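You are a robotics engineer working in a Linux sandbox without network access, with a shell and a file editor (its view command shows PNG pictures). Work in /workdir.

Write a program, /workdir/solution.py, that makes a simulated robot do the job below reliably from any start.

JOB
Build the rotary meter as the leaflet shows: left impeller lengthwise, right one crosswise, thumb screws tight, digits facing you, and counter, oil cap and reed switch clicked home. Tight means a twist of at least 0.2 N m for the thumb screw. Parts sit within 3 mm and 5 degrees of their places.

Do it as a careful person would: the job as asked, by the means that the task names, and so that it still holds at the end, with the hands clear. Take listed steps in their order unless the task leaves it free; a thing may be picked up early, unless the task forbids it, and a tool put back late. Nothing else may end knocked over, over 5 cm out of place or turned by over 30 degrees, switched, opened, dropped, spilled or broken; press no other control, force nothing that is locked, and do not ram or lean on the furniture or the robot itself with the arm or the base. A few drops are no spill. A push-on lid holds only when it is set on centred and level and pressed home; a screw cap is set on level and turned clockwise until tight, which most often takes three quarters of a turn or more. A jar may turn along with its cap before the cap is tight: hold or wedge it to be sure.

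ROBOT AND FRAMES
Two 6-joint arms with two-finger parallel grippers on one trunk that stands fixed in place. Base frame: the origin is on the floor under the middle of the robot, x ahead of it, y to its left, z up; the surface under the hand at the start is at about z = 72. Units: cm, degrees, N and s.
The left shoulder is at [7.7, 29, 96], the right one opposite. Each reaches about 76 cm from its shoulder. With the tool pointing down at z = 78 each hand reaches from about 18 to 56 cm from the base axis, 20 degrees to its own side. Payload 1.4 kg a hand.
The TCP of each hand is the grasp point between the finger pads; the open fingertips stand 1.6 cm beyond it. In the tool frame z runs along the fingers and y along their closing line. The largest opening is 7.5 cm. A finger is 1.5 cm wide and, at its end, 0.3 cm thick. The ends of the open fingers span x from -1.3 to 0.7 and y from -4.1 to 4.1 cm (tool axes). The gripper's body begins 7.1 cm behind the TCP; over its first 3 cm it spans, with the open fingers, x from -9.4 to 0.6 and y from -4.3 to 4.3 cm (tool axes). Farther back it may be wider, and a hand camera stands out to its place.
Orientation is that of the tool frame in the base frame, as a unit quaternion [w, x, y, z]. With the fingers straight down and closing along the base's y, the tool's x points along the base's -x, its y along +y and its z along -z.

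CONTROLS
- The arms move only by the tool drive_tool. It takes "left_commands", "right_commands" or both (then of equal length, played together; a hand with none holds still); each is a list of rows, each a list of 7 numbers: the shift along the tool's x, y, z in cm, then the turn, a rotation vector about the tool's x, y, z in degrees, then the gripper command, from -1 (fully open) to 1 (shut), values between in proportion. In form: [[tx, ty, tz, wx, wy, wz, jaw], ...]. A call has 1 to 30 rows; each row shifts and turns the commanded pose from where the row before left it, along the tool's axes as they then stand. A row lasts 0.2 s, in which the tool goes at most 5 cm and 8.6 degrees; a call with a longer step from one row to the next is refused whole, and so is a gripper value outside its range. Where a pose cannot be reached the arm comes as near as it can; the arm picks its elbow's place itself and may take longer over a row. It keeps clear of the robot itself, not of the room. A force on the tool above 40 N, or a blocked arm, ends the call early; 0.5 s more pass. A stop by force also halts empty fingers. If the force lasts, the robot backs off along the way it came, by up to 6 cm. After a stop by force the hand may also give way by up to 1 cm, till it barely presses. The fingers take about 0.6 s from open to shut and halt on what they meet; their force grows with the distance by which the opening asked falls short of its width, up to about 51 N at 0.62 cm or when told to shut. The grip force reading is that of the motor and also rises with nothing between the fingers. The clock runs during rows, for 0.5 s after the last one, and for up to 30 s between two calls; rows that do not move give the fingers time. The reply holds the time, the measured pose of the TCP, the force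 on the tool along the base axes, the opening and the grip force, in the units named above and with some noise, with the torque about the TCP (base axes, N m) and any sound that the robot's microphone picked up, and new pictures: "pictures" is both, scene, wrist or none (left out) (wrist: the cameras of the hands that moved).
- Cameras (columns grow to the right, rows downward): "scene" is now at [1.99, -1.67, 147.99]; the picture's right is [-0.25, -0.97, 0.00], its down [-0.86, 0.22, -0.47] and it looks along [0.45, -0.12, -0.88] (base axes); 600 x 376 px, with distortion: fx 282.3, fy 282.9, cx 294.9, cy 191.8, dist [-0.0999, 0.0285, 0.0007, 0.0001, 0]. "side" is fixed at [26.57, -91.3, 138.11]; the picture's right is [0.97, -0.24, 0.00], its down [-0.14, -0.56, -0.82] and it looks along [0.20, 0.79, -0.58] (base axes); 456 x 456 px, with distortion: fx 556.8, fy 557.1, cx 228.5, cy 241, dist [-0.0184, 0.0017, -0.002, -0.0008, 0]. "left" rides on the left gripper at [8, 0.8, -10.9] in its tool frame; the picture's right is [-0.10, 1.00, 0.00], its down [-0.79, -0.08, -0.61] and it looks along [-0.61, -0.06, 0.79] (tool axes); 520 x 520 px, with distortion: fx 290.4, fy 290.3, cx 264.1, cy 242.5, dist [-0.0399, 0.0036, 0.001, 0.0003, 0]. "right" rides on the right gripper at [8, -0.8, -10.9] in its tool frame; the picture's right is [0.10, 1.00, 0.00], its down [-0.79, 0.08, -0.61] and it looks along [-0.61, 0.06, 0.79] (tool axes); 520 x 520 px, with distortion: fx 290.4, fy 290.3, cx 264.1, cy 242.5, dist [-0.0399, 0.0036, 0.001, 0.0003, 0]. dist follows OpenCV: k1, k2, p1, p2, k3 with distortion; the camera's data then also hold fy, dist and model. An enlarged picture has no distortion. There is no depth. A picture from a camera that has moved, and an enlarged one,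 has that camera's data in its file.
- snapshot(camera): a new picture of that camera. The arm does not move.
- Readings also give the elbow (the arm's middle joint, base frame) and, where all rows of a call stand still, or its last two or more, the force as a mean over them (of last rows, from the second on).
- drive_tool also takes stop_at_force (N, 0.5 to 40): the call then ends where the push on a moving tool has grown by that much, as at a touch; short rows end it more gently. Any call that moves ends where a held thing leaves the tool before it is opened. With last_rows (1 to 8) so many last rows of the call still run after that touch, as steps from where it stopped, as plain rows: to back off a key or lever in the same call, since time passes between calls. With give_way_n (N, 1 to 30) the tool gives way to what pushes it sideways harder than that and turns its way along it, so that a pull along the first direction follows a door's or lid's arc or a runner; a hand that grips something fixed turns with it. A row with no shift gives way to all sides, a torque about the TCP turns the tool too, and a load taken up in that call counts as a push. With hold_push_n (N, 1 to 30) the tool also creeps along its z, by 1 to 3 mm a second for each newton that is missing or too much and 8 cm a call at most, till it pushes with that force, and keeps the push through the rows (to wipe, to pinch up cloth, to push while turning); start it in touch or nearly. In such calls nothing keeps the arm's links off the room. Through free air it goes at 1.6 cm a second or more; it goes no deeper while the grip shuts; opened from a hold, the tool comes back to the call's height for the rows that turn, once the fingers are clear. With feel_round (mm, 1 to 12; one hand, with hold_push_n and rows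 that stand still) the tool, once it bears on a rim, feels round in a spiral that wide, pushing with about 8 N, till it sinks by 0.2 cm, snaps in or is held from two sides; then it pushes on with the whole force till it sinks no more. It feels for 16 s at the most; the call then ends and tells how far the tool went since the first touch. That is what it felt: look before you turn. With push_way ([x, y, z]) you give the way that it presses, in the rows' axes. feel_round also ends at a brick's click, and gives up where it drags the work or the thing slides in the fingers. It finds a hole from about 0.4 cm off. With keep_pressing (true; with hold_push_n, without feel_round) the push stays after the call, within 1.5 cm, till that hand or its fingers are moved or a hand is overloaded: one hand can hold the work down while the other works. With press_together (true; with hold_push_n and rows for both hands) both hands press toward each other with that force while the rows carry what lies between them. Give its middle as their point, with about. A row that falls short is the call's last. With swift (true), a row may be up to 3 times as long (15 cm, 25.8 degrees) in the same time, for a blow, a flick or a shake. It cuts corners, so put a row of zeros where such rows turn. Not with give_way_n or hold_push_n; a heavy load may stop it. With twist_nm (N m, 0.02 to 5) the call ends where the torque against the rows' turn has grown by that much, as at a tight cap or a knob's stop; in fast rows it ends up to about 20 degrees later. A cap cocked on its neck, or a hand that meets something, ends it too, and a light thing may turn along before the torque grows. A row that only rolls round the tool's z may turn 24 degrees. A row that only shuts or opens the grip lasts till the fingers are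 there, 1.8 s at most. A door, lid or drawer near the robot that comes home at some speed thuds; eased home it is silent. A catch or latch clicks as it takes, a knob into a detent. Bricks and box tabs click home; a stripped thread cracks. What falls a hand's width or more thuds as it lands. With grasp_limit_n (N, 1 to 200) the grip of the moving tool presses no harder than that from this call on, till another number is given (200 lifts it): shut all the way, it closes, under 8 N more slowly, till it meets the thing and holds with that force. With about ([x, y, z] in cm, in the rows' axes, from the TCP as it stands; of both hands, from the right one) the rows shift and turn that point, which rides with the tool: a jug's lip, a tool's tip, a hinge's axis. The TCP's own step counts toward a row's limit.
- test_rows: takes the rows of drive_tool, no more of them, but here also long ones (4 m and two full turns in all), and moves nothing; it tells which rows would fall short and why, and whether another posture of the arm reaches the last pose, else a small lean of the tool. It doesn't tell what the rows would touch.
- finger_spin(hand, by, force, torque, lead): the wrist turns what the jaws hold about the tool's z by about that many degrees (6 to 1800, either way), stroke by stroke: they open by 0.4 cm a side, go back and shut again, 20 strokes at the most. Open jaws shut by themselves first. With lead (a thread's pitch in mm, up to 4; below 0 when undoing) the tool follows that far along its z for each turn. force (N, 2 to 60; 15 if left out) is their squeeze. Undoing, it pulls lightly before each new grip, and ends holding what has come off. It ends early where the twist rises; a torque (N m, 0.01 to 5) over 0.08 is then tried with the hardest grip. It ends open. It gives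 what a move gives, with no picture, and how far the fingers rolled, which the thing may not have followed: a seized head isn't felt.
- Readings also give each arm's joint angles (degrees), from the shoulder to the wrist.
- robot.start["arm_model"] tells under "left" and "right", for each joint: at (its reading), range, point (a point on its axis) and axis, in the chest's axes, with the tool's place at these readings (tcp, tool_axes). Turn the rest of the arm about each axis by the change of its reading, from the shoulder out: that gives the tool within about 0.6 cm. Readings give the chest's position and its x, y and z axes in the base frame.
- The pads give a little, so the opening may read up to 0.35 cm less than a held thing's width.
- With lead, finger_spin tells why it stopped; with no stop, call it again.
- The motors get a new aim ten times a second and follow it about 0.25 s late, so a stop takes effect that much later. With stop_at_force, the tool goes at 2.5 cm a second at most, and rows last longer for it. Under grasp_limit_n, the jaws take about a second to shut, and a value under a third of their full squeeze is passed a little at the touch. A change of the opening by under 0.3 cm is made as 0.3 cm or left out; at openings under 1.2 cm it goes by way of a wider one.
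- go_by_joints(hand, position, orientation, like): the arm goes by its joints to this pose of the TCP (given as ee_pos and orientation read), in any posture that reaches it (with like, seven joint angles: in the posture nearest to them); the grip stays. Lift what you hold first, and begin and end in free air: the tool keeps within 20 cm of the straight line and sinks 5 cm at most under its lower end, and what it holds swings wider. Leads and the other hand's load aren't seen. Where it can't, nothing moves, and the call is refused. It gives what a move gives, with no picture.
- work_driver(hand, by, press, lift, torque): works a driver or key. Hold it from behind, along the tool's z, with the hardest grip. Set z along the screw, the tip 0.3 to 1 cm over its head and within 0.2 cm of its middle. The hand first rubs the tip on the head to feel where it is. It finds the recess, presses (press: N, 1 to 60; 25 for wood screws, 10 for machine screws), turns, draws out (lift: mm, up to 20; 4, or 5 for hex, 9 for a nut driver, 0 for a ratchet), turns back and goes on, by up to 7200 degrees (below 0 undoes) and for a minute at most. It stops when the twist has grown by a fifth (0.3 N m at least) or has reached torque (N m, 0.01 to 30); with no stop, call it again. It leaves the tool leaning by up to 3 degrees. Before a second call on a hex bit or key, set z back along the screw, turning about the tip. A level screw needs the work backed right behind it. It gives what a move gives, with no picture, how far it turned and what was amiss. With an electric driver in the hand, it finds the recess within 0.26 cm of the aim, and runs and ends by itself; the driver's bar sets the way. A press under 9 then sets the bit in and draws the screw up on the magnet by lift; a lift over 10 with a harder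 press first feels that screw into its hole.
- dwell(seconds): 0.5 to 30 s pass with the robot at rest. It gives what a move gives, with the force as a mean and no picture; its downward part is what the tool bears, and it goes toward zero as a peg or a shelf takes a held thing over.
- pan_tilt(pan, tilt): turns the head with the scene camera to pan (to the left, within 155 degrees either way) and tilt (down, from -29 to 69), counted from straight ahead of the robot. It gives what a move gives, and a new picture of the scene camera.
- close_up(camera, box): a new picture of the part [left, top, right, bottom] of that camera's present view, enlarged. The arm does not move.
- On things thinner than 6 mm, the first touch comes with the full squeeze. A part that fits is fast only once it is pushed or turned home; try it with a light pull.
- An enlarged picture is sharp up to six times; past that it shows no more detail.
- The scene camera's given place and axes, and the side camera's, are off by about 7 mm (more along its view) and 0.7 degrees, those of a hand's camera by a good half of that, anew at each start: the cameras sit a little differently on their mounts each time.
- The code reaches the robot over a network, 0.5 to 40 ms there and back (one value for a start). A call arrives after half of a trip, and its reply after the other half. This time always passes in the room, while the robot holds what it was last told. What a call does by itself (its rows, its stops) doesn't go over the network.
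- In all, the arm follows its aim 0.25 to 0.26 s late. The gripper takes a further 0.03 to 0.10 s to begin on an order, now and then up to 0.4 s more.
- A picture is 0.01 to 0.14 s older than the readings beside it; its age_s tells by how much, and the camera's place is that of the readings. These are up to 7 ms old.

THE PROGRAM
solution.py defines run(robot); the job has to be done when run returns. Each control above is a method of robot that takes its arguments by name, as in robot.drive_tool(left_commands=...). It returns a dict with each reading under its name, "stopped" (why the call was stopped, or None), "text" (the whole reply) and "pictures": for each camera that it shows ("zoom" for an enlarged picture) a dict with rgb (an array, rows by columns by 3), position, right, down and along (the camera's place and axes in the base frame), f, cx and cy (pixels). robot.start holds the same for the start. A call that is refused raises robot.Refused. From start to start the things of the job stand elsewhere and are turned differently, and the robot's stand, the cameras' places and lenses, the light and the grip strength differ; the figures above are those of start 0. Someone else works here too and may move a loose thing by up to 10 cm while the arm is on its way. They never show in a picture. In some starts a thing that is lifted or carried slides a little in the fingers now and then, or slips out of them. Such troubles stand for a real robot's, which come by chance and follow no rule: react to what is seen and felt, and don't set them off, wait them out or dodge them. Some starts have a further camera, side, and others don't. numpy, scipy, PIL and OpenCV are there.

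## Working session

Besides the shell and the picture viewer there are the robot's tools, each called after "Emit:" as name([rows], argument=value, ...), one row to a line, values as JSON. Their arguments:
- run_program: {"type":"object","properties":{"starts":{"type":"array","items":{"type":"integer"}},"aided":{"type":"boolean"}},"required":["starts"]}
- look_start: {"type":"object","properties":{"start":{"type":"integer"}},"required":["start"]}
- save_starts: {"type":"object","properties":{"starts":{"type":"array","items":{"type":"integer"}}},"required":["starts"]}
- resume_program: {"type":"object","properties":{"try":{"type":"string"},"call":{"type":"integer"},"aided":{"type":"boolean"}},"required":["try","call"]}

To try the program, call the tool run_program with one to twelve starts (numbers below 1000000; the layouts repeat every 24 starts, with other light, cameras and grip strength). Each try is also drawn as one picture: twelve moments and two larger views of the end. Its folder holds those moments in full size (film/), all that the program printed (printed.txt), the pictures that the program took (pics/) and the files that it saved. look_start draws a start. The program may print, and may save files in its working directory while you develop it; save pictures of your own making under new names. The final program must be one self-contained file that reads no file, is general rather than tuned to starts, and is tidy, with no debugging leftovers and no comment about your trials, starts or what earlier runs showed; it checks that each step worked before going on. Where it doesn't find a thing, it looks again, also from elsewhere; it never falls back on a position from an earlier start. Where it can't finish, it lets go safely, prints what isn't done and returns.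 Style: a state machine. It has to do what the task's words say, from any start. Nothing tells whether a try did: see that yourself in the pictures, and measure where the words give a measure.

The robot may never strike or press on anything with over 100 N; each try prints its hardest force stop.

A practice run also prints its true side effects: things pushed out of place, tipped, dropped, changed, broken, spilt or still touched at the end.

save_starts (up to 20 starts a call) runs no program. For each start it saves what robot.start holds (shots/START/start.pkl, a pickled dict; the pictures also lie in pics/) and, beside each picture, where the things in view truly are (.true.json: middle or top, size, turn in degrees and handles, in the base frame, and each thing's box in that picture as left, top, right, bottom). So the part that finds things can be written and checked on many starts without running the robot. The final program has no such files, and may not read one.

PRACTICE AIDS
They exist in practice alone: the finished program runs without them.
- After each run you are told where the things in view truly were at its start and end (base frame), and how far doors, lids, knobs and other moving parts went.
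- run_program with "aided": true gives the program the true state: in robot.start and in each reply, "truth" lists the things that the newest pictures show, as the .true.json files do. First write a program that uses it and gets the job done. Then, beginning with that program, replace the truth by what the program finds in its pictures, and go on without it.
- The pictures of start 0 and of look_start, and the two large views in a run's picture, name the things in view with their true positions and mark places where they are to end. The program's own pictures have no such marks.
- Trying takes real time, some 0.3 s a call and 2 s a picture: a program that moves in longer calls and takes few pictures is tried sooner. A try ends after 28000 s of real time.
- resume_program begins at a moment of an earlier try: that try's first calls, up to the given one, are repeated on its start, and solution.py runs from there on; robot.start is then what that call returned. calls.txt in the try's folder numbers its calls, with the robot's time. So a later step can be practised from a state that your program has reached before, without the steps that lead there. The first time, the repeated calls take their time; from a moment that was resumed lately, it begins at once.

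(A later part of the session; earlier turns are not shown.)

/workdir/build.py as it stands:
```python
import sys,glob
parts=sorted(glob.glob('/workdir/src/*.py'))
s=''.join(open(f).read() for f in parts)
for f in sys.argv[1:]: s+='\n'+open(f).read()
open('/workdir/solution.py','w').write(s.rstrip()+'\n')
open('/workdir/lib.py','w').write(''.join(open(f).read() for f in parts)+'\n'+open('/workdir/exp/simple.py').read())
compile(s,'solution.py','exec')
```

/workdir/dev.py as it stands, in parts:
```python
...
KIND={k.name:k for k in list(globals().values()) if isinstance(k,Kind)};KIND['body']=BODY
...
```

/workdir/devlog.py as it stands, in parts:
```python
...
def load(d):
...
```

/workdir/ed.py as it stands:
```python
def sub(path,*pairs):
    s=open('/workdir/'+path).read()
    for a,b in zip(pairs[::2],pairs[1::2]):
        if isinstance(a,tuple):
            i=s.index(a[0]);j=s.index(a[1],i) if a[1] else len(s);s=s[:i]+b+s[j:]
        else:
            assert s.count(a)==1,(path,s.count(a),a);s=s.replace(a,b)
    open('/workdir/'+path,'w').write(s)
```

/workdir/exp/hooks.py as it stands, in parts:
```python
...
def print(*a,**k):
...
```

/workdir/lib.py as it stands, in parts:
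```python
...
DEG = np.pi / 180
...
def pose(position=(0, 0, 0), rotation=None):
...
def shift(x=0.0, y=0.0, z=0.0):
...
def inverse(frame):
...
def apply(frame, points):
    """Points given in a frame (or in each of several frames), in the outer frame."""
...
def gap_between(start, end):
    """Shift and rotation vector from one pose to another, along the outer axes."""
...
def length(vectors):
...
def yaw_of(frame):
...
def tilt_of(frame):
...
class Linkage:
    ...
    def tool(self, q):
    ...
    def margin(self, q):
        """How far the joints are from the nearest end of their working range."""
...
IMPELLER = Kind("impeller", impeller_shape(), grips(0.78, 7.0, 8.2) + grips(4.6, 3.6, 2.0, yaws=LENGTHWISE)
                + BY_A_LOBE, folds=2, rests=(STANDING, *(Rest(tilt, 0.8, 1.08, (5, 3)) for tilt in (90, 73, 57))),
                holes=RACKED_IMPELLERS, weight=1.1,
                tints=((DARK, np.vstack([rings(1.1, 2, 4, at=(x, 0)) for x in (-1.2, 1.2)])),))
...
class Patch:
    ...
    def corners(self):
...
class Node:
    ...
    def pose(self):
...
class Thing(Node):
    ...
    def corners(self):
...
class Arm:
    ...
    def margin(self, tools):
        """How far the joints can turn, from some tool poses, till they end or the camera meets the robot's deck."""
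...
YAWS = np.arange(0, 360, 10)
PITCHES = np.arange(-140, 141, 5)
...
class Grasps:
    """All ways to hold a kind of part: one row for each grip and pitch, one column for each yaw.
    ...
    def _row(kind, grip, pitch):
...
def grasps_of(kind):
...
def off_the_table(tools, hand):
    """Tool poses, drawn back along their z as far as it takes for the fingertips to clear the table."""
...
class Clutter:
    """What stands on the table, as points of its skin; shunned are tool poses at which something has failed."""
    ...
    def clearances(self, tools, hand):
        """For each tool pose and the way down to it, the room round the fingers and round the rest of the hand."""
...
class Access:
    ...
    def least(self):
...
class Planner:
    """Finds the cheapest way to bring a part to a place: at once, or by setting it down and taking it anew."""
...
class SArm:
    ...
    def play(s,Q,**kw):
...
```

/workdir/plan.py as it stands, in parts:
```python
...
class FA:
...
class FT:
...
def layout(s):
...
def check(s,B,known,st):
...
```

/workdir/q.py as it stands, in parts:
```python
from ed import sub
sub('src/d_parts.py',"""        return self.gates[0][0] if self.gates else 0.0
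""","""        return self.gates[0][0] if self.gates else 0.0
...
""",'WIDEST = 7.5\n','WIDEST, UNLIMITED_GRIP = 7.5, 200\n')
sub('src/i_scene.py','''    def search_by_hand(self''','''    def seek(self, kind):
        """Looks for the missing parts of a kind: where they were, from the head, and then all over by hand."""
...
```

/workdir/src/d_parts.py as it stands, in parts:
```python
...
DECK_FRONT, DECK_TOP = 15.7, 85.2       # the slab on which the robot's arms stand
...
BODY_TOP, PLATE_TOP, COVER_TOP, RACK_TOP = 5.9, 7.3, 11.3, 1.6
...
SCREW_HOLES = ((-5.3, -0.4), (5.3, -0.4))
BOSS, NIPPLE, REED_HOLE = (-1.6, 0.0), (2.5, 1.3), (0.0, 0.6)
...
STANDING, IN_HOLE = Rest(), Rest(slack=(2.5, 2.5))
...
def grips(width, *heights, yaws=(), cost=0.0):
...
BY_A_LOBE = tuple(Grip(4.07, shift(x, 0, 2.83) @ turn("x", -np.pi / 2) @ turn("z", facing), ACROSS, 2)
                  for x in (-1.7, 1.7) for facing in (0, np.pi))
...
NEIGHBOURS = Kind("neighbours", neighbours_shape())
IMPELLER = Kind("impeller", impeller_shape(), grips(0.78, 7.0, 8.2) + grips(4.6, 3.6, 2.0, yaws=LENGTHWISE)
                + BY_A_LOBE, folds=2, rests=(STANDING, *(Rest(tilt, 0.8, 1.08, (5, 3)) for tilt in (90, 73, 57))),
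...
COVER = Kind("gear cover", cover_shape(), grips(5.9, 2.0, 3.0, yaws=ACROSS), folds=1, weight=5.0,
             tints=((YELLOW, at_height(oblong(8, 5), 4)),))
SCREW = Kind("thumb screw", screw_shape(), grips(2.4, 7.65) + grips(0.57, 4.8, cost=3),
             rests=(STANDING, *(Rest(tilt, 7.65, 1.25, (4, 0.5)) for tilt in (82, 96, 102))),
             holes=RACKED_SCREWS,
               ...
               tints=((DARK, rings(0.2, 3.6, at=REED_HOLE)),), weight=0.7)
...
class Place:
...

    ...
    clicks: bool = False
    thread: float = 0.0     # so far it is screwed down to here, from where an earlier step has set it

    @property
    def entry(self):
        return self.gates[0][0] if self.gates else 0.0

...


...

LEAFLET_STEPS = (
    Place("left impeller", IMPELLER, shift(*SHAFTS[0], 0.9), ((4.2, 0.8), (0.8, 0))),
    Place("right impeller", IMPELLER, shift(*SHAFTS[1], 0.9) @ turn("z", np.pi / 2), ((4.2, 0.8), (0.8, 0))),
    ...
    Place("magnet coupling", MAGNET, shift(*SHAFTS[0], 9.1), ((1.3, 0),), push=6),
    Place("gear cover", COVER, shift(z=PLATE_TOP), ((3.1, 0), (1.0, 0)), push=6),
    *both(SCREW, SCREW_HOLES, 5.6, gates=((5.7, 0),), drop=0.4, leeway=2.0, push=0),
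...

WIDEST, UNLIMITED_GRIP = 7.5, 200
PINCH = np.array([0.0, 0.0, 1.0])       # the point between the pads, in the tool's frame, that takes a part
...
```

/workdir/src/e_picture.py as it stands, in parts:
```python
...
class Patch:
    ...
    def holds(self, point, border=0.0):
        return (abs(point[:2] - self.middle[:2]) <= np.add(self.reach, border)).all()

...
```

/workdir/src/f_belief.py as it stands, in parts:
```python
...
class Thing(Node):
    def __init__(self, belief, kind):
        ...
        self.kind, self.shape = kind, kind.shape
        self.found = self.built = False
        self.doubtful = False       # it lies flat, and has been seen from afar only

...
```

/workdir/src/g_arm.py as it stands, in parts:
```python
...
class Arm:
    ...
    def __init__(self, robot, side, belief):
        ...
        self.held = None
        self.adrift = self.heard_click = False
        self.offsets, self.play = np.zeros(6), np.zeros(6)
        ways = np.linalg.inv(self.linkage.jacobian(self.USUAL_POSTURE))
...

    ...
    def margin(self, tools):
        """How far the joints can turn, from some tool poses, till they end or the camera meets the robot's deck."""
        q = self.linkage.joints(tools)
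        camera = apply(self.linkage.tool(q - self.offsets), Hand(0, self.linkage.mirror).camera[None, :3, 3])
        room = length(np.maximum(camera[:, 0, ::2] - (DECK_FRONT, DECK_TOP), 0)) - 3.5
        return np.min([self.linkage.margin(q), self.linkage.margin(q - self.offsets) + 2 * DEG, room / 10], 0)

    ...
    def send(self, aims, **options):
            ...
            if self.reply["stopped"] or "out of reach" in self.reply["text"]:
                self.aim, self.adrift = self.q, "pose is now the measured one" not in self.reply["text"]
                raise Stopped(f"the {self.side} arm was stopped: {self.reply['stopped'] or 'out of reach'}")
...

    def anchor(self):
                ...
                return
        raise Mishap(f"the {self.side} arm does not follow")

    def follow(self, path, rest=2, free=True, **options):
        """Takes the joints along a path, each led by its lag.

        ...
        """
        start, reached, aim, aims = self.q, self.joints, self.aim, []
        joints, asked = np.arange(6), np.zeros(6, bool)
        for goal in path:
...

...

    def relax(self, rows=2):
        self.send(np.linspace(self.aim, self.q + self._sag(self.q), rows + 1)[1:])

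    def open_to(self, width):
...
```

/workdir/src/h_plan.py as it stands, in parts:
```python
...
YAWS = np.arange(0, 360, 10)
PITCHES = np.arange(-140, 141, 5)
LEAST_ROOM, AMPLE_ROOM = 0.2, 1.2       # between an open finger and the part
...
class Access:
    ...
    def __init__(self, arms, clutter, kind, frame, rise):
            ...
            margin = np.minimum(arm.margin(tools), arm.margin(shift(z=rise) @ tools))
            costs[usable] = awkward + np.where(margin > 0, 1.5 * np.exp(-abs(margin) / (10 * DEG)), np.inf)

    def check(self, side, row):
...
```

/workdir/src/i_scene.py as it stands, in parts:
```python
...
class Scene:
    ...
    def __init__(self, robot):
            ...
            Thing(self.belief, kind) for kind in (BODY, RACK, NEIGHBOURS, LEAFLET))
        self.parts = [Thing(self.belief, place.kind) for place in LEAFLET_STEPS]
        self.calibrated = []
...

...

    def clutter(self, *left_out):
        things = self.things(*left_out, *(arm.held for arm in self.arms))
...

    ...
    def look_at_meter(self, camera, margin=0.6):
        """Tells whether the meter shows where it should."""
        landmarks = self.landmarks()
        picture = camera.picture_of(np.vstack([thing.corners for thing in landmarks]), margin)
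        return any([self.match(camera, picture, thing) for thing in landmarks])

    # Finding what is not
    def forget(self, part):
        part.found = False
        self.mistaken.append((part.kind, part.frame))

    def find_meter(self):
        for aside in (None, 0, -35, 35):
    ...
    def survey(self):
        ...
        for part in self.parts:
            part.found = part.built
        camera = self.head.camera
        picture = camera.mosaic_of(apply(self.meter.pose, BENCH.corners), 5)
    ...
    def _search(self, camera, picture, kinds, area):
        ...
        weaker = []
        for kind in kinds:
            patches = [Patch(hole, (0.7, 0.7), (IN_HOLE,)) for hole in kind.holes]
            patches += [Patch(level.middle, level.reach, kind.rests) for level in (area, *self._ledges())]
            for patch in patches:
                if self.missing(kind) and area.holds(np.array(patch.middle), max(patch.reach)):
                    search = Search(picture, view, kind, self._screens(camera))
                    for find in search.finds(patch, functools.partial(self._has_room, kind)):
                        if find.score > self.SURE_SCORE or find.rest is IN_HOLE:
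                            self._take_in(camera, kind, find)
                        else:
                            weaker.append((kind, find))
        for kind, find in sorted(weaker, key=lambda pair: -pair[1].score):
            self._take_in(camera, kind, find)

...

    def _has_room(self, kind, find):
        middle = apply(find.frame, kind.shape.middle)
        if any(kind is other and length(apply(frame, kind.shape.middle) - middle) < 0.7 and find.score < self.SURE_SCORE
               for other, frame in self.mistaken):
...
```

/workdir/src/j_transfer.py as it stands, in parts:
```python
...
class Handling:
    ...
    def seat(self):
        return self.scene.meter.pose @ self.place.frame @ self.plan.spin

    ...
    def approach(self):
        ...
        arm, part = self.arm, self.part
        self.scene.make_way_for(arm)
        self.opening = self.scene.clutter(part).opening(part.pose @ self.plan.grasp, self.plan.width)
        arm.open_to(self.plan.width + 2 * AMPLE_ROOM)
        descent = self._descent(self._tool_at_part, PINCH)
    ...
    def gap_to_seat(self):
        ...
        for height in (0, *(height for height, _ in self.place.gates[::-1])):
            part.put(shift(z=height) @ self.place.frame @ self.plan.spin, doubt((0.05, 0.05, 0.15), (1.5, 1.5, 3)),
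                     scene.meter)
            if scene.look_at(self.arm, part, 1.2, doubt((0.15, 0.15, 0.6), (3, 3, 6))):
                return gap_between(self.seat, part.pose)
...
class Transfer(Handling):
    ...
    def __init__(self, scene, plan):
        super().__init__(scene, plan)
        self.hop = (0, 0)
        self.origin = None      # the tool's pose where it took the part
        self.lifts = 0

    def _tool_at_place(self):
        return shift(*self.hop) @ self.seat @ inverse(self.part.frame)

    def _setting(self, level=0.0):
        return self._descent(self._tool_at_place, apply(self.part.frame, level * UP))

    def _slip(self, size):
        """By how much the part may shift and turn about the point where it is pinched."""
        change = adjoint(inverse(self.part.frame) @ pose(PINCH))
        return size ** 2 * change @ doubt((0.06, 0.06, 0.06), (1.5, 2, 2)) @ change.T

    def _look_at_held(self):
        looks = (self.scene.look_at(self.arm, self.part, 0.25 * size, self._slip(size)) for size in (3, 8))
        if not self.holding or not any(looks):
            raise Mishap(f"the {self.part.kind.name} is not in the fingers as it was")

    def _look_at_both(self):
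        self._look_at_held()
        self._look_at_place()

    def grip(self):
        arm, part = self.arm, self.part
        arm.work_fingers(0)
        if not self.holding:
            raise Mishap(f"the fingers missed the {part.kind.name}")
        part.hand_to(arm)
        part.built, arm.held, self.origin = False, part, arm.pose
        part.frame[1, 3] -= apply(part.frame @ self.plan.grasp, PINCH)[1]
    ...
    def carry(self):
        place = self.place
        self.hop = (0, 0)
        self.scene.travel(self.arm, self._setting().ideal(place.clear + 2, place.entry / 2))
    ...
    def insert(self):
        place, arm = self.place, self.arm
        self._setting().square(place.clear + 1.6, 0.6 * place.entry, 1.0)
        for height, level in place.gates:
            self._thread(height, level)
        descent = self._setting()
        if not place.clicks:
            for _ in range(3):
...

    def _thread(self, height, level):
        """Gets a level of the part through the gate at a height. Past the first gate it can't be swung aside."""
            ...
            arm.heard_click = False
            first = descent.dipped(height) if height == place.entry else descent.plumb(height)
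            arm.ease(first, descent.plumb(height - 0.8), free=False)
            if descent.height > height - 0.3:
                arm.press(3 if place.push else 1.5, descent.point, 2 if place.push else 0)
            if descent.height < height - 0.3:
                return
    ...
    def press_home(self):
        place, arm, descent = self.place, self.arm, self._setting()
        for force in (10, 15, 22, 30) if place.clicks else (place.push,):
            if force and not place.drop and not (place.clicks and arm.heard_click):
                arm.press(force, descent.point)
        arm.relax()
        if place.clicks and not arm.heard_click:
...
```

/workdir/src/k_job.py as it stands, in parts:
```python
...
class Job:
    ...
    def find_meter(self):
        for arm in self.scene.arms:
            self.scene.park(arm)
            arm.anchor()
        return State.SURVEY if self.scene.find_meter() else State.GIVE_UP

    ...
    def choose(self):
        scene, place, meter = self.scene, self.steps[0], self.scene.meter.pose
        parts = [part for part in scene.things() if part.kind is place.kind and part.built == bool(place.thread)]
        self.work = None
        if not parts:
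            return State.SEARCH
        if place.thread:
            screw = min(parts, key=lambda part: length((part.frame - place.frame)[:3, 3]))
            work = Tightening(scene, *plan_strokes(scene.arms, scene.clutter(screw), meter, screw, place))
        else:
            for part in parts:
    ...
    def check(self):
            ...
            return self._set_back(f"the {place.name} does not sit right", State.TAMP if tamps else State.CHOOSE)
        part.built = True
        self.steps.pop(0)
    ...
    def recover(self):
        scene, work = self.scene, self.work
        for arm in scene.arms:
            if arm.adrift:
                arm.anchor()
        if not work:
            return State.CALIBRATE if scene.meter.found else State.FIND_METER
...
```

```bash
cd /workdir && cp -r src /tmp/src_019 && cat > /tmp/e1.py <<'EOF'
from ed import sub
# 1, 8, 9, 10
sub('src/i_scene.py',
 'for place in LEAFLET_STEPS]','for place in LEAFLET_STEPS if not place.thread]',
 '''    def clutter(self, *left_out):''','''    def pose_of(self, place):
        """A place goes along with the piece that has its hole or pin."""
        for part in self.parts:
            if place.host and part.built is place.host:
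                return part.pose @ inverse(place.host.frame) @ place.frame
        return self.meter.pose @ place.frame

    def clutter(self, *left_out):''',
 '''        """Tells whether the meter shows where it should."""
        landmarks = self.landmarks()
        picture = camera.picture_of(np.vstack([thing.corners for thing in landmarks]), margin)
        return any([self.match(camera, picture, thing) for thing in landmarks])
''','''        """Tells whether the meter shows where it should. Its topmost piece may have shifted a little."""
        landmarks = self.landmarks()
        picture = camera.picture_of(np.vstack([thing.corners for thing in landmarks]), margin)
        slacks = None, doubt((0.15, 0.15, 0.03), (0.3, 0.3, 2))
        return any([self.match(camera, picture, thing, slack) for thing, slack in zip(landmarks, slacks)])
''',
 '            part.found = part.built\n','            part.found = bool(part.built)\n',
 '''        part.found = False
        self.search_by_hand(part.kind, apply(part.frame, part.shape.middle), 3)
        part.found, part.doubtful = True, False
''','''        part.found = part.doubtful = False
        try:
            self.search_by_hand(part.kind, apply(part.frame, part.shape.middle), 3)
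        finally:
            part.found = True
''',
 ('''        for kind in kinds:
            patches = [Patch(hole''','''        for kind, find in sorted(weaker'''),
'''        for kind in kinds:
            holes = [[Patch(hole, (0.7, 0.7), (IN_HOLE,))] for hole in kind.holes]
            levels = [Patch(level.middle, level.reach, kind.rests) for level in (area, *self._ledges())]
            for patches in itertools.takewhile(lambda _: self.missing(kind), [*holes, levels]):
                search = Search(picture, view, kind, self._screens(camera))
                allowed = functools.partial(self._has_room, kind, area=area)
                for find in best_first(find for patch in patches if area.holds(patch.middle, patch.reach)
                                       for find in search.finds(patch, allowed)):
                    if find.score > self.SURE_SCORE or find.rest is IN_HOLE:
                        self._take_in(camera, kind, find)
                    else:
                        weaker.append((kind, find))
''',
 '''    def _has_room(self, kind, find):
        middle = apply(find.frame, kind.shape.middle)
''','''    def _has_room(self, kind, find, area=BENCH):
        middle = apply(find.frame, kind.shape.middle)
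        if not area.holds(middle, 1):
            return False
''')
sub('src/e_picture.py','(abs(point[:2] - self.middle[:2]) <=','(abs(np.subtract(point, self.middle)[:2]) <=')
sub('src/f_belief.py','''        self.found = self.built = False
''','''        self.found = False
        self.built = None           # the place at which it sits
''')
# 2, 3, 4
sub('src/g_arm.py',
 'self.aim, self.adrift = self.q, "pose is now the measured one" not in self.reply["text"]','self.aim, self.adrift = self.q, True',
 '''        start, reached, aim, aims = self.q, self.joints, self.aim, []
''','''        if self.adrift:
            self.anchor()
        start, reached, aim, aims = self.q, self.joints, self.aim, []
''',
 '''        self.adrift = self.heard_click = False
''','''        self.adrift = True                  # the commanded pose may differ from the aim
        self.heard_click = False
''',
 '''camera meets the robot's deck."""''','''camera meets the robot."""''',
 '''        camera = apply(self.linkage.tool(q - self.offsets), Hand(0, self.linkage.mirror).camera[None, :3, 3])
        room = length(np.maximum(camera[:, 0, ::2] - (DECK_FRONT, DECK_TOP), 0)) - 3.5
''','''        camera = apply(self.linkage.tool(q - self.offsets), Hand(0, self.linkage.mirror).camera[:3, 3])
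        room = np.minimum(length(np.maximum(camera[:, ::2] - (DECK_FRONT, DECK_TOP), 0)) - 3.5,
                          length(camera - self.linkage.base) - 9)
''',
 '''    def relax(self, rows=2):
        self.send(np.linspace(self.aim, self.q + self._sag(self.q), rows + 1)[1:])
''','''    def relax(self):
        slack = self.q + self._sag(self.q)
        self.send(np.linspace(self.aim, slack, 3 + int(abs(slack - self.aim).max() / (1.5 * DEG)))[1:])
''')
sub('src/h_plan.py',
'''            costs[usable] = awkward + np.where(margin > 0, 1.5 * np.exp(-abs(margin) / (10 * DEG)), np.inf)
''','''            cramped = np.where(margin > 0, 1.5 * np.exp(-abs(margin) / (10 * DEG)), np.inf)
            stretched = (np.maximum(60 - arm.linkage.joints(tools)[:, 2] / DEG, 0) / 14) ** 2
            costs[usable] = awkward + cramped + stretched
''')
sub('src/d_parts.py',
'''    thread: float = 0.0     # so far it is screwed down to here, from where an earlier step has set it
''','''    thread: float = 0.0     # so far it is screwed down to here, from where an earlier step has set it
    play: bool = False      # nothing holds it exactly in its place
    host: "Place" = None    # the place of the piece that takes it, if that is not the body
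''',
'''LEAFLET_STEPS = (
''','''COVER_PLACE = Place("gear cover", COVER, shift(z=PLATE_TOP), ((3.1, 0), (1.0, 0)), push=6, play=True)
COUNTER_PLACE = Place("counter", COUNTER, shift(*BOSS, COVER_TOP), ((0.8, 0),), clicks=True, play=True,
                      host=COVER_PLACE)
LEAFLET_STEPS = (
''',
('    Place("gear cover", COVER, shift(z=PLATE_TOP), ((3.1, 0), (1.0, 0)), push=6),','WIDEST, UNL'),
'''    COVER_PLACE,
    *both(SCREW, SCREW_HOLES, 5.6, gates=((5.7, 0),), drop=0.4, leeway=2.0, push=2, host=COVER_PLACE),
    *both(SCREW, SCREW_HOLES, 5.0, "tight ", thread=0.6, host=COVER_PLACE),
    COUNTER_PLACE,
    Place("oil cap", CAP, shift(*NIPPLE, COVER_TOP), ((0.9, 0),), clicks=True, host=COVER_PLACE),
    Place("reed switch", REED, shift(*BOSS) @ shift(*REED_HOLE, 13.7), ((1.2, 0),), clicks=True, host=COUNTER_PLACE),
)

''')
sub('src/j_transfer.py',
'return self.scene.meter.pose @ self.place.frame @ self.plan.spin','return self.scene.pose_of(self.place) @ self.plan.spin',
'''            part.put(shift(z=height) @ self.place.frame @ self.plan.spin, doubt((0.05, 0.05, 0.15), (1.5, 1.5, 3)),
                     scene.meter)
''','''            frame = shift(z=height) @ inverse(scene.meter.pose) @ self.seat
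            part.put(frame, doubt((0.06, 0.06, 0.15), (1.5, 1.5, 3)), scene.meter)
''',
('''        descent = self._setting()
        if not place.clicks:''','''    def _thread('''),
'''        self.hop = (0, 0)
        if not place.clicks:
            self._sink()
        if place.play:
            self._centre()

    def _sink(self):
        place, arm, descent = self.place, self.arm, self._setting()
        for _ in range(3):
            if descent.height > place.drop + 0.15:
                arm.ease(descent.plumb(place.drop or -0.2), pace=0.45, free=False)
            if place.push and descent.height > place.drop + min(place.leeway, 0.6):
                arm.press(place.push, descent.point, 2)
            if descent.height < place.drop + place.leeway:
                return
        raise Mishap(f"the {place.kind.name} sticks {descent.height:.1f} cm above its place")

    def _centre(self):
        """Eases a piece up again, till it has been set down in the middle of its play."""
        descent = self._setting()
        tolerance = 0.3 if self.place.clicks else 0.09
        for count in range(3):
            self._look_at_both()
            gap, level = gap_between(self.seat, self.part.pose), descent.height
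            if max(length(gap[:2]) / tolerance, abs(gap[5]) / (1.2 * DEG)) < 1.2 + 0.4 * count:
                return
            descent.line_up(level + 0.05, 0.3, self._look_at_both, tolerance)
            self.arm.ease(descent.dipped(level - 0.2), pace=0.45, free=False)

''',
'''        place, arm = self.place, self.arm
        self._setting().square(''','''        place = self.place
        self._setting().square(''',
'''            first = descent.dipped(height) if height == place.entry else descent.plumb(height)
            arm.ease(first, descent.plumb(height - 0.8), free=False)
            if descent.height > height - 0.3:
                arm.press(3 if place.push else 1.5, descent.point, 2 if place.push else 0)
''','''            first = descent.dipped(height - 0.4) if height == place.entry else descent.plumb(height)
            arm.ease(first, descent.plumb(height - 0.85), free=False)
            if descent.height > height - 0.3:
                arm.press(min(place.push, 3), descent.point, 0 if place.kind is SCREW else 2)
''',
('''        for force in (10, 15, 22, 30) if place.clicks''','''        arm.relax()'''),
'''        if place.clicks:
            for force in itertools.takewhile(lambda _: not arm.heard_click, (10, 15, 22, 30)):
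                arm.press(force, descent.point)
        elif place.push and not place.drop and descent.height > 0.08:
            arm.press(place.push, descent.point)
''',
'part.built, arm.held, self.origin = False, part, arm.pose','part.built, arm.held, self.origin = None, part, arm.pose',
'''        self.scene.make_way_for(arm)
        self.opening =''','''        self.scene.make_way_for(arm)
        arm.anchor()
        self.opening =''')
sub('src/k_job.py',
'''            self.scene.park(arm)
            arm.anchor()
''','''            self.scene.park(arm)
''',
'''        parts = [part for part in scene.things() if part.kind is place.kind and part.built == bool(place.thread)]
        self.work = None
        if not parts:
            return State.SEARCH
        if place.thread:
            screw = min(parts, key=lambda part: length((part.frame - place.frame)[:3, 3]))
            work = Tightening(scene, *plan_strokes(scene.arms, scene.clutter(screw), meter, screw, place))
''','''        parts = [part for part in scene.things() if part.kind is place.kind and (place.thread or not part.built)]
        parts = [part for part in parts if length((part.frame - place.frame)[:2, 3]) < 1] or parts
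        self.work = None
        if not parts:
            return State.SEARCH
        if place.thread:
            work = Tightening(scene, *plan_strokes(scene.arms, scene.clutter(parts[0]), meter, parts[0], place))
''',
'part.found = part.built\n','part.found = bool(part.built)\n',
'part.built = True','part.built = place',
'''        for arm in scene.arms:
            if arm.adrift:
                arm.anchor()
''','')
EOF
./py /tmp/e1.py && python3 build.py && cat plan.py && grep -n "anchor" -r runs/019_start5/calls.txt | head; grep -n go_by runs/019_start5/calls.txt | head -3; sed -n 1,8p runs/019_start5/calls.txt | cut -c1-200
```

```text
from dev import *
import os
class FA:
    def __init__(s,st,h): s.linkage=Linkage(st,h);s.side=h;s.offsets=np.zeros(6)
    margin=Arm.margin
class FT:
    def __init__(s,k,T): s.kind=k;s.shape=k.shape;s.pose=T;s.built=False
def layout(s):
    fn=f'/workdir/lay/lay{s}.pkl'
    if s>11:
        d=glob.glob(f'runs/01[56]_start{s}')[0];return (*pickle.load(open(glob.glob(d+'/lay*.pkl')[0],'rb')),load(d)[0][3])
    if not os.path.exists(fn):
        p=surveyed(s);known=[(BODY,np.eye(4)),(RACK,np.eye(4)),(NEIGHBOURS,np.eye(4))]
        known.append((LEAFLET,Search(p,p.T,FIGURE).finds(Patch((12,20,0),(16,10),(STANDING,),range(-10,11,10)))[0].frame))
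        for t in p.truth:
            if t['name'] not in KIND: continue
            k=KIND[t['name']];c=apply(inverse(p.B),t['centre'])
            if t['tilt']<10: f=inverse(p.B)@pose([*t['centre'][:2],t['foot_top_z'][0]])@turn('z',t['yaw']*DEG)
            else: f=Search(p,p.T,k).finds(Patch((*c[:2],0),(1,1),k.rests),lambda f:abs(tilt_of(f.frame)/DEG-t['tilt'])<10)[0].frame
            known.append((k,f))
        pickle.dump((p.B,[(k.name,f) for k,f in known],load(p.dir)[0][3]),open(fn,'wb'));surveyed.cache_clear()
    return pickle.load(open(fn,'rb'))
def check(s,B,known,st):
    arms=[FA(st,h) for h in('left','right')];T=[FT(KIND[n],B@f) for n,f in known];out=[];t0=time.time()
    for pl in LEAFLET_STEPS:
        if pl.thread:
            t=min([t for t in T if t.kind is SCREW],key=lambda t:length((t.pose-B@pl.frame)[:3,3]))
            p,sw=plan_strokes(arms,Clutter(np.vstack([apply(o.pose,o.shape.skin) for o in T if o is not t])),B,t,pl)
            out.append('T %s%.1f p%d sw%d'%(p.arm.side[0].upper(),p.cost,180-tilt_of(p.part.pose@p.grasp)/DEG,sw/DEG+.5));continue
        for i in range(3):
            P=[Planner(arms,Clutter(np.vstack([apply(o.pose,o.shape.skin) for o in T if o is not t])),B,t).plan(pl) for t in T if t.kind is pl.kind and not t.built]
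            p=min(P,key=lambda p:p.cost)
            tool=B@p.place.frame@p.spin@p.grasp
            out.append('%s %s%.1f p%d/%d%s'%(pl.kind.name.split()[-1][:3],p.arm.side[0].upper(),p.cost,180-tilt_of(p.part.pose@p.grasp)/DEG,180-tilt_of(tool)/DEG,'' if p.place is pl else ' ->'+p.place.name))
            p.part.pose=B@p.place.frame
            if p.place is pl: p.part.built=True;break
    print(s,'%.0fs'%(time.time()-t0),'|'.join(out),flush=True)
if __name__=='__main__':
    for s in map(int,sys.argv[1:]): check(s,*layout(s))
2:2 5.2 s go_by_joints
4:4 10.3 s go_by_joints
391:391 644.0 s go_by_joints
1 4.4 s drive_tool
2 5.2 s go_by_joints
3 9.5 s drive_tool
4 10.3 s go_by_joints
5 10.3 s close_up
6 16.1 s pan_tilt
7 16.2 s close_up
8 16.6 s close_up
```

```bash
cd /workdir && cat > /tmp/e2.py <<'EOF'
from ed import sub
sub('src/g_arm.py','''                return
        raise Mishap(f"the {self.side} arm does not follow")
''','''                return
''')
sub('plan.py','''            p=min(P,key''','''            if not P: out.append('NONE '+pl.kind.name);break
            p=min(P,key''')
EOF
./py /tmp/e2.py && python3 build.py && (./py plan.py 1 2 5 & ./py plan.py 7 9 10; wait)
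```

```text
7 19s imp L0.6 p30/30|imp R0.6 p30/30|pin R0.9 p25/25|pin R1.1 p30/30|pla R1.4 p0/0|bea R1.6 p10/10|bea R1.7 p0/0|gea R0.7 p0/0|gea R0.7 p0/0|cou L2.8 p40/40|cov R0.7 p5/5|scr R0.5 p25/25|scr R1.0 p40/40|T R2.9 p15 sw120|T R2.8 p10 sw120|cou R0.5 p15/15|cap R1.6 p25/25|swi R0.6 p15/15
1 26s imp R8.4 p20/19 ->mat|imp R2.5 p30/59|imp Linf p89/140|pin R0.7 p19/19|pin R0.9 p25/25|pla R1.3 p0/0|bea R1.6 p10/10|bea R1.7 p0/0|gea R0.7 p0/0|gea R1.5 p25/25|cou R0.6 p15/15|cov R1.5 p19/19|scr R0.7 p35/35|scr R11.0 p27/18 ->mat|scr R1.8 p21/59|T R2.9 p15 sw120|T R2.8 p15 sw120|cou R0.6 p15/15|cap R1.9 p25/25|swi R0.7 p19/19
9 15s imp L0.2 p15/15|imp L1.2 p26/30|pin L0.7 p5/5|pin L0.8 p10/10|pla L4.2 p40/40|bea L1.6 p0/0|bea L1.8 p0/0|gea L0.6 p5/5|gea L0.9 p19/19|cou L0.5 p10/10|cov L0.3 p5/5|scr L0.2 p15/15|scr L0.3 p19/19|T L2.8 p10 sw120|T L2.8 p15 sw120|cou L0.5 p25/25|cap L1.5 p19/19|swi L3.5 p50/50
2 30s imp L2.2 p54/54|imp R5.9 p35/54|pin L0.7 p19/19|pin L1.3 p30/30|pla R1.3 p15/15|bea R1.7 p10/10|bea R1.8 p0/0|gea R0.8 p10/10|gea R0.7 p0/0|cou R0.6 p15/15|cov R5.4 p25/25 ->mat|cov L1.6 p25/25|scr L0.4 p25/25|scr L3.7 p30/65|T R3.0 p19 sw120|T R2.8 p15 sw120|cou R0.5 p15/15|cap R1.5 p25/25|swi R0.7 p19/19
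5 20s imp L0.3 p19/19|imp L0.6 p30/30|pin L0.7 p19/19|pin L1.3 p30/30|pla R2.0 p35/35|bea R1.7 p10/10|bea R2.1 p10/10|gea R0.8 p10/10|gea R0.7 p0/0|cou R0.7 p15/15|cov R0.4 p15/15|scr L0.4 p25/25|scr R0.8 p35/35|T R3.0 p19 sw120|T R2.8 p15 sw120|cou R0.6 p19/19|cap R1.5 p25/25|swi L1.8 p45/45
10 58s imp L7.5 p30/30 ->mat|imp L2.4 p25/65|imp L9.3 p45/45 ->mat|imp R2.5 p40/50|pin R0.8 p25/25|pin R1.1 p30/30|pla R1.2 p5/5|bea R1.6 p10/10|bea R1.8 p10/10|gea R1.0 p10/10|gea R1.0 p19/19|cou R0.5 p10/10|cov R0.4 p19/19|scr R0.5 p25/25|scr R1.0 p40/40|T R2.9 p15 sw120|T R2.8 p10 sw120|cou R1.1 p5/5|cap R1.6 p25/25|swi L14.8 p35/30 ->mat|swi L3.5 p15/75
```

```bash
cd /workdir && cat > /tmp/p.py <<'EOF'
from plan import *
B,known,st=layout(1)
arms=[FA(st,h) for h in('left','right')];T=[FT(KIND[n],B@f) for n,f in known]
print(B[:3,3],[a.linkage.base for a in arms])
for t in T: print(t.kind.name,apply(inverse(B)@t.pose,t.shape.middle).round(1),round(tilt_of(t.pose)/DEG),round(yaw_of(inverse(B)@t.pose)/DEG),[round(length((t.pose[:3,3]-a.linkage.base)[:2]),1) for a in arms])
for t in T:
  if t.kind is IMPELLER:
    C=Clutter(np.vstack([apply(o.pose,o.shape.skin) for o in T if o is not t]))
    P=Planner(arms,C,B,t);print('least',P.taking.least())
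    A=P.taking
    for side in range(2):
        for row in range(A.costs.shape[1]): A.check(side,row)
    idx=np.argsort(A.costs.ravel())[:8]
    for i in idx:
        s,r,c=np.unravel_index(i,A.costs.shape);print(s,r//len(PITCHES),PITCHES[r%len(PITCHES)],YAWS[c],A.costs[s,r,c].round(1),(arms[s].linkage.joints(A.tools[r,c])/DEG).round())
    for pl in LEAFLET_STEPS[:2]:
        p=P.plan(pl);print(p.cost,p.place.name,p.place.frame[:3,3])
EOF
./py /tmp/p.py
```

```text
[ 51.5 -20.5  72. ] [array([ 6.01, 30.01, 95.99]), array([  5.99, -29.99,  95.99])]
meter body [0. 0. 3.] 0 0 [np.float64(68.0), np.float64(46.5)]
rack [-21.    2.2   0.8] 0 0 [np.float64(68.0), np.float64(46.5)]
neighbours [6.2 2.6 7. ] 0 0 [np.float64(68.0), np.float64(46.5)]
leaflet [-0.4 25.  18.4] 1 -4 [np.float64(87.1), np.float64(61.5)]
impeller [-24.1  18.7   1. ] 90 -160 [np.float64(66.1), np.float64(67.9)]
dowel pin [-26.5  -5.    2.2] 0 0 [np.float64(47.1), np.float64(54.2)]
ball bearing [  0.3 -16.    0.6] 0 116 [np.float64(58.7), np.float64(30.9)]
timing gear [ -6.1 -13.9   0.7] 0 129 [np.float64(54.5), np.float64(35.2)]
impeller [-5.6 11.8  1. ] 91 106 [np.float64(69.0), np.float64(59.3)]
dowel pin [-21.   -5.    2.2] 0 0 [np.float64(50.1), np.float64(50.7)]
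ball bearing [  5.5 -17.4   0.6] 0 122 [np.float64(62.7), np.float64(28.4)]
timing gear [5.2 9.6 0.7] 0 36 [np.float64(78.3), np.float64(55.3)]
head plate [22.7 -1.9  0.7] 0 168 [np.float64(85.2), np.float64(45.6)]
magnet coupling [-21.3 -11.8   0.6] 0 147 [np.float64(44.6), np.float64(45.7)]
gear cover [ 5.4 -8.   2.4] 0 -171 [np.float64(67.3), np.float64(37.7)]
thumb screw [-25.3   1.6   4.4] 0 0 [np.float64(53.4), np.float64(58.6)]
thumb screw [-10.7   1.    0.8] 81 -165 [np.float64(59.0), np.float64(46.7)]
oil cap [ 11.1 -19.4   0.8] 0 -51 [np.float64(66.9), np.float64(26.2)]
counter [ 23.9 -12.1   1.8] 0 -106 [np.float64(81.6), np.float64(36.4)]
reed switch [-12.9 -10.2   2. ] 0 171 [np.float64(51.6), np.float64(41.8)]
least inf
0 0 -140 0 inf [-26. 103.  43. -55.   6.  90.]
0 0 -140 10 inf [-26.  98.  49. -50.   6.  97.]
0 0 -140 20 inf [-26.  93.  53. -43.   8. 104.]
0 0 -140 30 inf [-27.  91.  53. -35.  10. 110.]
0 0 -140 40 inf [-27.  89.  52. -25.  13. 117.]
0 0 -140 50 inf [-28.  89.  48. -15.  17. 123.]
0 0 -140 60 inf [-29.  91.  40.  -4.  21. 128.]
0 0 -140 70 inf [-30.  97.  24.  12.  26. 133.]
inf left impeller [-1.6  0.   0.9]
inf right impeller [1.6 0.  0.9]
least 1.7259336667634078
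1 0 95 290 1.7 [ 9. 70. 53. 36. -2. 83.]
1 1 -90 110 1.8 [ 15.  69.  55.  35.   1. -91.]
1 0 90 290 1.9 [ 7. 72. 50. 38.  4. 82.]
1 1 -95 110 2.0 [ 17.  70.  54.  35.  -4. -89.]
1 0 100 290 2.0 [10. 69. 55. 35. -7. 85.]
1 1 -85 110 2.0 [ 14.  69.  55.  35.   7. -92.]
1 1 95 290 2.1 [ 7. 71. 52. 36. -1. 82.]
1 0 105 290 2.2 [ 12.  68.  56.  34. -13.  86.]
8.351996280040918 mat [-20.05 -20.34   1.08]
6.700018485648104 right impeller [1.6 0.  0.9]
```

```bash
cd /workdir && cat > /tmp/p.py <<'EOF'
from plan import *
B,known,st=layout(1)
arms=[FA(st,h) for h in('left','right')];T=[FT(KIND[n],B@f) for n,f in known]
t=[t for t in T if t.kind is IMPELLER][0]
print(apply(inverse(B)@t.pose,[[0,0,0],[0,0,9.5]]),apply(t.pose,[[0,0,0],[0,0,9.5]]))
C=Clutter(np.vstack([apply(o.pose,o.shape.skin) for o in T if o is not t]))
G=grasps_of(IMPELLER);tools=t.pose@G.frames
us=np.isfinite(G.costs)&(tools[...,2,2]<-0.2)
R,Cc=np.nonzero(us)
for a in arms:
    m0=a.margin(tools[us]);m1=a.margin(shift(z=2.5)@tools[us]);m=np.minimum(m0,m1)
    print(a.side,(m>0).sum())
    for i in np.nonzero(m>0)[0]:
        r,c=R[i],Cc[i];hand=Hand(G.widths[r]+.4,a.linkage.mirror);tl=off_the_table(tools[r,c][None],hand)
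        db=length((tl[0]-tools[r,c])[:3,3])/G.spare[r];f,rest=C.clearances(tl,hand)
        if db<2.5 and min(f[0],rest[0])>-1.5: print(r//len(PITCHES),PITCHES[r%len(PITCHES)],YAWS[c],'m%.0f db%.2f f%.2f rest%.2f'%(m[i]/DEG,db,f[0],rest[0]),(a.linkage.joints(tools[r,c])/DEG).round(),round(180-tilt_of(tl[0])/DEG))
EOF
./py /tmp/p.py | head -70
```

```text
[[-22.47  14.35   0.98]
 [-25.69  23.29   0.95]] [[65.85  1.97 72.98]
 [74.79  5.19 72.95]]
left 13
1 125 200 m13 db0.93 f-0.89 rest-1.01 [-13.  96.  37. -25. -20. -72.] 73
1 125 210 m11 db0.88 f0.66 rest-0.23 [-14.  92.  35. -12. -16. -64.] 65
1 130 200 m17 db0.95 f-0.81 rest-1.19 [-14.  93.  44. -31. -14. -73.] 74
1 130 210 m20 db0.89 f0.83 rest-0.40 [-15.  89.  44. -20. -10. -65.] 67
1 130 220 m13 db0.79 f2.09 rest0.01 [-16.  88.  37.  -6.  -5. -58.] 60
1 135 220 m21 db0.80 f1.54 rest-0.55 [-17.  86.  45. -13.  -0. -59.] 63
1 135 230 m9 db0.67 f2.00 rest-0.21 [-19.  88.  33.   2.   5. -53.] 57
right 0
```

```bash
cd /workdir && sed -i 's/PITCHES = np.arange(-140, 141, 5)/PITCHES = np.arange(-160, 161, 5)/' src/h_plan.py && python3 build.py && ./py /tmp/p.py | tail -n +10 | head -30; (./py plan.py 1 & ./py plan.py 19 20; wait)
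```

```text
1 135 220 m21 db0.80 f1.54 rest-0.55 [-17.  86.  45. -13.  -0. -59.] 63
1 135 230 m9 db0.67 f2.00 rest-0.21 [-19.  88.  33.   2.   5. -53.] 57
right 7
3 145 270 m16 db0.00 f0.45 rest-0.75 [29. 83. 40.  3. -8.  6.] 55
19 20s imp R0.3 p19/19|imp L1.5 p40/40|pin R0.7 p19/19|pin R0.8 p19/19|pla R1.1 p0/0|bea R1.6 p9/9|bea R1.7 p0/0|gea R0.6 p0/0|gea R0.7 p0/0|NONE magnet coupling|cov R0.8 p4/4|scr R0.3 p20/19|scr R0.4 p26/24|T R2.8 p14 sw120|T R2.8 p9 sw120|cou R0.8 p1/0|cap R1.5 p24/24|swi R1.4 p0/0
1 27s imp R8.4 p20/19 ->mat|imp R2.5 p30/59|imp Linf p89/160|pin R0.7 p19/19|pin R0.9 p25/25|pla R1.3 p0/0|bea R1.6 p10/10|bea R1.7 p0/0|gea R0.7 p0/0|gea R1.5 p25/25|cou R0.6 p15/15|cov R1.5 p19/19|scr R0.7 p35/35|scr R11.0 p27/18 ->mat|scr R1.8 p21/59|T R2.9 p15 sw120|T R2.8 p15 sw120|cou R0.6 p15/15|cap R1.9 p25/25|swi R0.7 p19/19
20 19s imp R0.3 p14/14|imp L1.3 p44/44|pin R0.7 p19/19|pin R0.8 p19/19|pla R1.5 p0/0|bea R1.5 p9/9|bea R1.6 p0/0|gea R0.6 p9/9|gea R0.6 p5/5|cou R0.7 p20/19|cov R0.3 p9/10|scr R0.3 p20/19|scr L10.3 p30/74|T R2.8 p15 sw120|T R2.8 p10 sw120|cou R0.9 p4/5|cap R1.5 p24/25|swi R0.6 p15/14
```

```bash
cd /workdir && sed -i 's/PITCHES = np.arange(-160, 161, 5)/PITCHES = np.arange(-140, 141, 5)/' src/h_plan.py && sed -i 's/grips(4.6, 3.6, 2.0, yaws=LENGTHWISE)/grips(4.6, 3.6, 2.0, 1.3, yaws=LENGTHWISE)/' src/d_parts.py && python3 build.py && ./py /tmp/p.py | tail -n +10 | head -30; python3 - <<'EOF'
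import pickle
st=pickle.load(open('/workdir/shots/1/start.pkl','rb'))
print(st['arm_model']['right']['range'])
EOF
git -C /workdir log --oneline 2>/dev/null | head -3; grep -n "BY_A_LOBE\|LOW =" /tmp/src_019/*.py
```

```text
1 135 220 m21 db0.80 f1.54 rest-0.55 [-17.  86.  45. -13.  -0. -59.] 63
1 135 230 m9 db0.67 f2.00 rest-0.21 [-19.  88.  33.   2.   5. -53.] 57
right 1
4 140 270 m6 db0.00 f0.65 rest-0.31 [29. 86. 30. 15. -7.  6.] 50
[[-148.0, 173.0], [-88.0, 118.0], [0.0, 0.0], [2.0, 175.0], [-88.0, 88.0], [2.0, 178.0], [-118.0, 118.0]]
/tmp/src_019/b_kin.py:10:    LOW = np.array([-140, -80, 24, -84, -82, -113]) * DEG
/tmp/src_019/d_parts.py:166:NOT_YELLOW = ((-0.5, -0.5, 1), -0.16)
/tmp/src_019/d_parts.py:169:BY_A_LOBE = tuple(Grip(4.07, shift(x, 0, 2.83) @ turn("x", -np.pi / 2) @ turn("z", facing), ACROSS, 2)
/tmp/src_019/d_parts.py:178:                + BY_A_LOBE, folds=2, rests=(STANDING, *(Rest(tilt, 0.8, 1.08, (5, 3)) for tilt in (90, 73, 57))),
```

```bash
cd /workdir && sed -i 's/grips(4.6, 3.6, 2.0, 1.3, yaws=LENGTHWISE)/grips(4.6, 3.6, 2.0, yaws=LENGTHWISE)/' src/d_parts.py && python3 build.py && cat > /tmp/p2.py <<'EOF'
from plan import *
B,known,st=layout(1)
arms=[FA(st,h) for h in('left','right')];T=[FT(KIND[n],B@f) for n,f in known]
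t=[t for t in T if t.kind is IMPELLER][0]
C=Clutter(np.vstack([apply(o.pose,o.shape.skin) for o in T if o is not t]))
out=[]
for g in grips(.78,6.0,6.5,7.0,7.6,8.2)+grips(4.6,1.3,2,2.8,3.6,4.3,yaws=(80,90,100,260,270,280))+BY_A_LOBE:
  for p in np.arange(-150,151,2.5):
    fr,w,sp,cost=Grasps._row(IMPELLER,g,p*DEG);tools=t.pose@fr
    for a in arms:
        m=np.minimum(a.margin(tools),a.margin(shift(z=2.5)@tools))
        for c in np.nonzero((m>0)&np.isfinite(cost)&(tools[:,2,2]<-.2))[0]:
            hand=Hand(w+.4,a.linkage.mirror);tl=off_the_table(tools[c][None],hand)
            db=length((tl[0]-tools[c])[:3,3])/sp;f,rest=C.clearances(tl,hand);z=apply(tl[0],hand.corners)[:,2]-72
            if db<1 and f[0]>0: out.append((rest[0],a.side,w,g.frame[:3,3],p,YAWS[c],'m%.0f db%.2f f%.2f'%(m[c]/DEG,db,f[0]),(a.linkage.joints(tools[c])/DEG).round(),round(180-tilt_of(tl[0])/DEG),hand.corners[z.argmin()].round(1),z.min().round(2)))
for o in sorted(out,key=lambda o:-o[0])[:16]: print(*o)
EOF
./py /tmp/p2.py
```

```text
0.6545621265387891 left 0.78 [0.  0.  7.6] 125.0 220 m8 db0.77 f2.15 [-15.  90.  32.   1. -10. -58.] 58 [ 0.6  1.4 -1.1] 1.07
0.28851831436157216 left 0.78 [0.  0.  7.6] 127.5 220 m14 db0.78 f2.14 [-16.  88.  38.  -4.  -8. -58.] 59 [ 0.6  1.4 -1.1] 1.03
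0.28851831436157216 left 0.78 [0.  0.  8.2] 127.5 220 m8 db0.79 f2.11 [-16.  91.  32.  -1.  -8. -58.] 59 [ 0.6  1.4 -1.1] 1.03
0.16045439720153798 left 0.78 [0.  0.  8.2] 132.5 230 m2 db0.67 f2.03 [-18.  91.  26.   7.   3. -53.] 55 [ 0.6  1.4 -1.1] 1.23
0.006906401938790552 left 0.78 [0.  0.  8.2] 130.0 220 m13 db0.79 f2.09 [-16.  88.  37.  -6.  -5. -58.] 60 [ 0.6  1.4 -1.1] 0.98
-0.12766433345705908 right 4.6 [0.  0.  1.3] 140.0 280 m12 db0.72 f1.17 [27. 84. 36. 10.  1. 12.] 51 [  9.   -2.1 -10.1] 1.3
-0.15995913499282022 left 4.6 [0.  0.  1.3] 140.0 260 m7 db0.67 f0.34 [-30.  85.  31.  22.  31. -42.] 51 [  9.    2.1 -10.1] 1.3
-0.16692518912586407 right 4.6 [0. 0. 2.] 140.0 280 m1 db0.73 f0.68 [27. 89. 25. 16.  1. 12.] 51 [  9.   -2.1 -10.1] 1.3
-0.21171974658966075 left 0.78 [0.  0.  8.2] 135.0 230 m9 db0.67 f2.00 [-19.  88.  33.   2.   5. -53.] 57 [  9.    2.1 -10.1] 1.1
-0.2321939468383789 left 0.78 [0.  0.  7.6] 120.0 210 m4 db0.86 f0.54 [-13.  95.  28.  -5. -21. -63.] 64 [ 0.6  1.4 -1.1] 0.78
-0.2321939468383789 left 0.78 [0.  0.  7.6] 122.5 210 m11 db0.87 f0.66 [-13.  92.  35. -11. -18. -64.] 65 [ 0.6  1.4 -1.1] 0.75
-0.2321939468383789 left 0.78 [0.  0.  7.6] 125.0 210 m17 db0.88 f0.73 [-14.  90.  41. -15. -16. -64.] 65 [ 0.6  4.3 -7. ] 0.66
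-0.2321939468383789 left 0.78 [0.  0.  8.2] 122.5 210 m4 db0.87 f0.57 [-13.  95.  28.  -7. -19. -63.] 65 [ 0.6  1.4 -1.1] 0.75
-0.2321939468383789 left 0.78 [0.  0.  8.2] 125.0 210 m11 db0.88 f0.66 [-14.  92.  35. -12. -16. -64.] 65 [ 0.6  4.3 -7. ] 0.66
-0.2321939468383789 left 0.78 [0.  0.  8.2] 127.5 210 m16 db0.89 f0.75 [-14.  90.  40. -16. -13. -65.] 66 [ 0.6  4.3 -7. ] 0.55
-0.2666554448485452 left 0.78 [0.  0.  8.2] 132.5 220 m18 db0.80 f1.94 [-17.  87.  42. -10.  -3. -59.] 61 [ 0.6  1.4 -1.1] 0.93
```

```bash
cd /workdir && sed -i 's/grips(0.78, 7.0, 8.2)/grips(0.78, 7.0, 7.6, 8.2)/' src/d_parts.py
python3 build.py devlog.py exp/simple.py exp/hooks.py exp/ck.py
```

```text
(no output)
```

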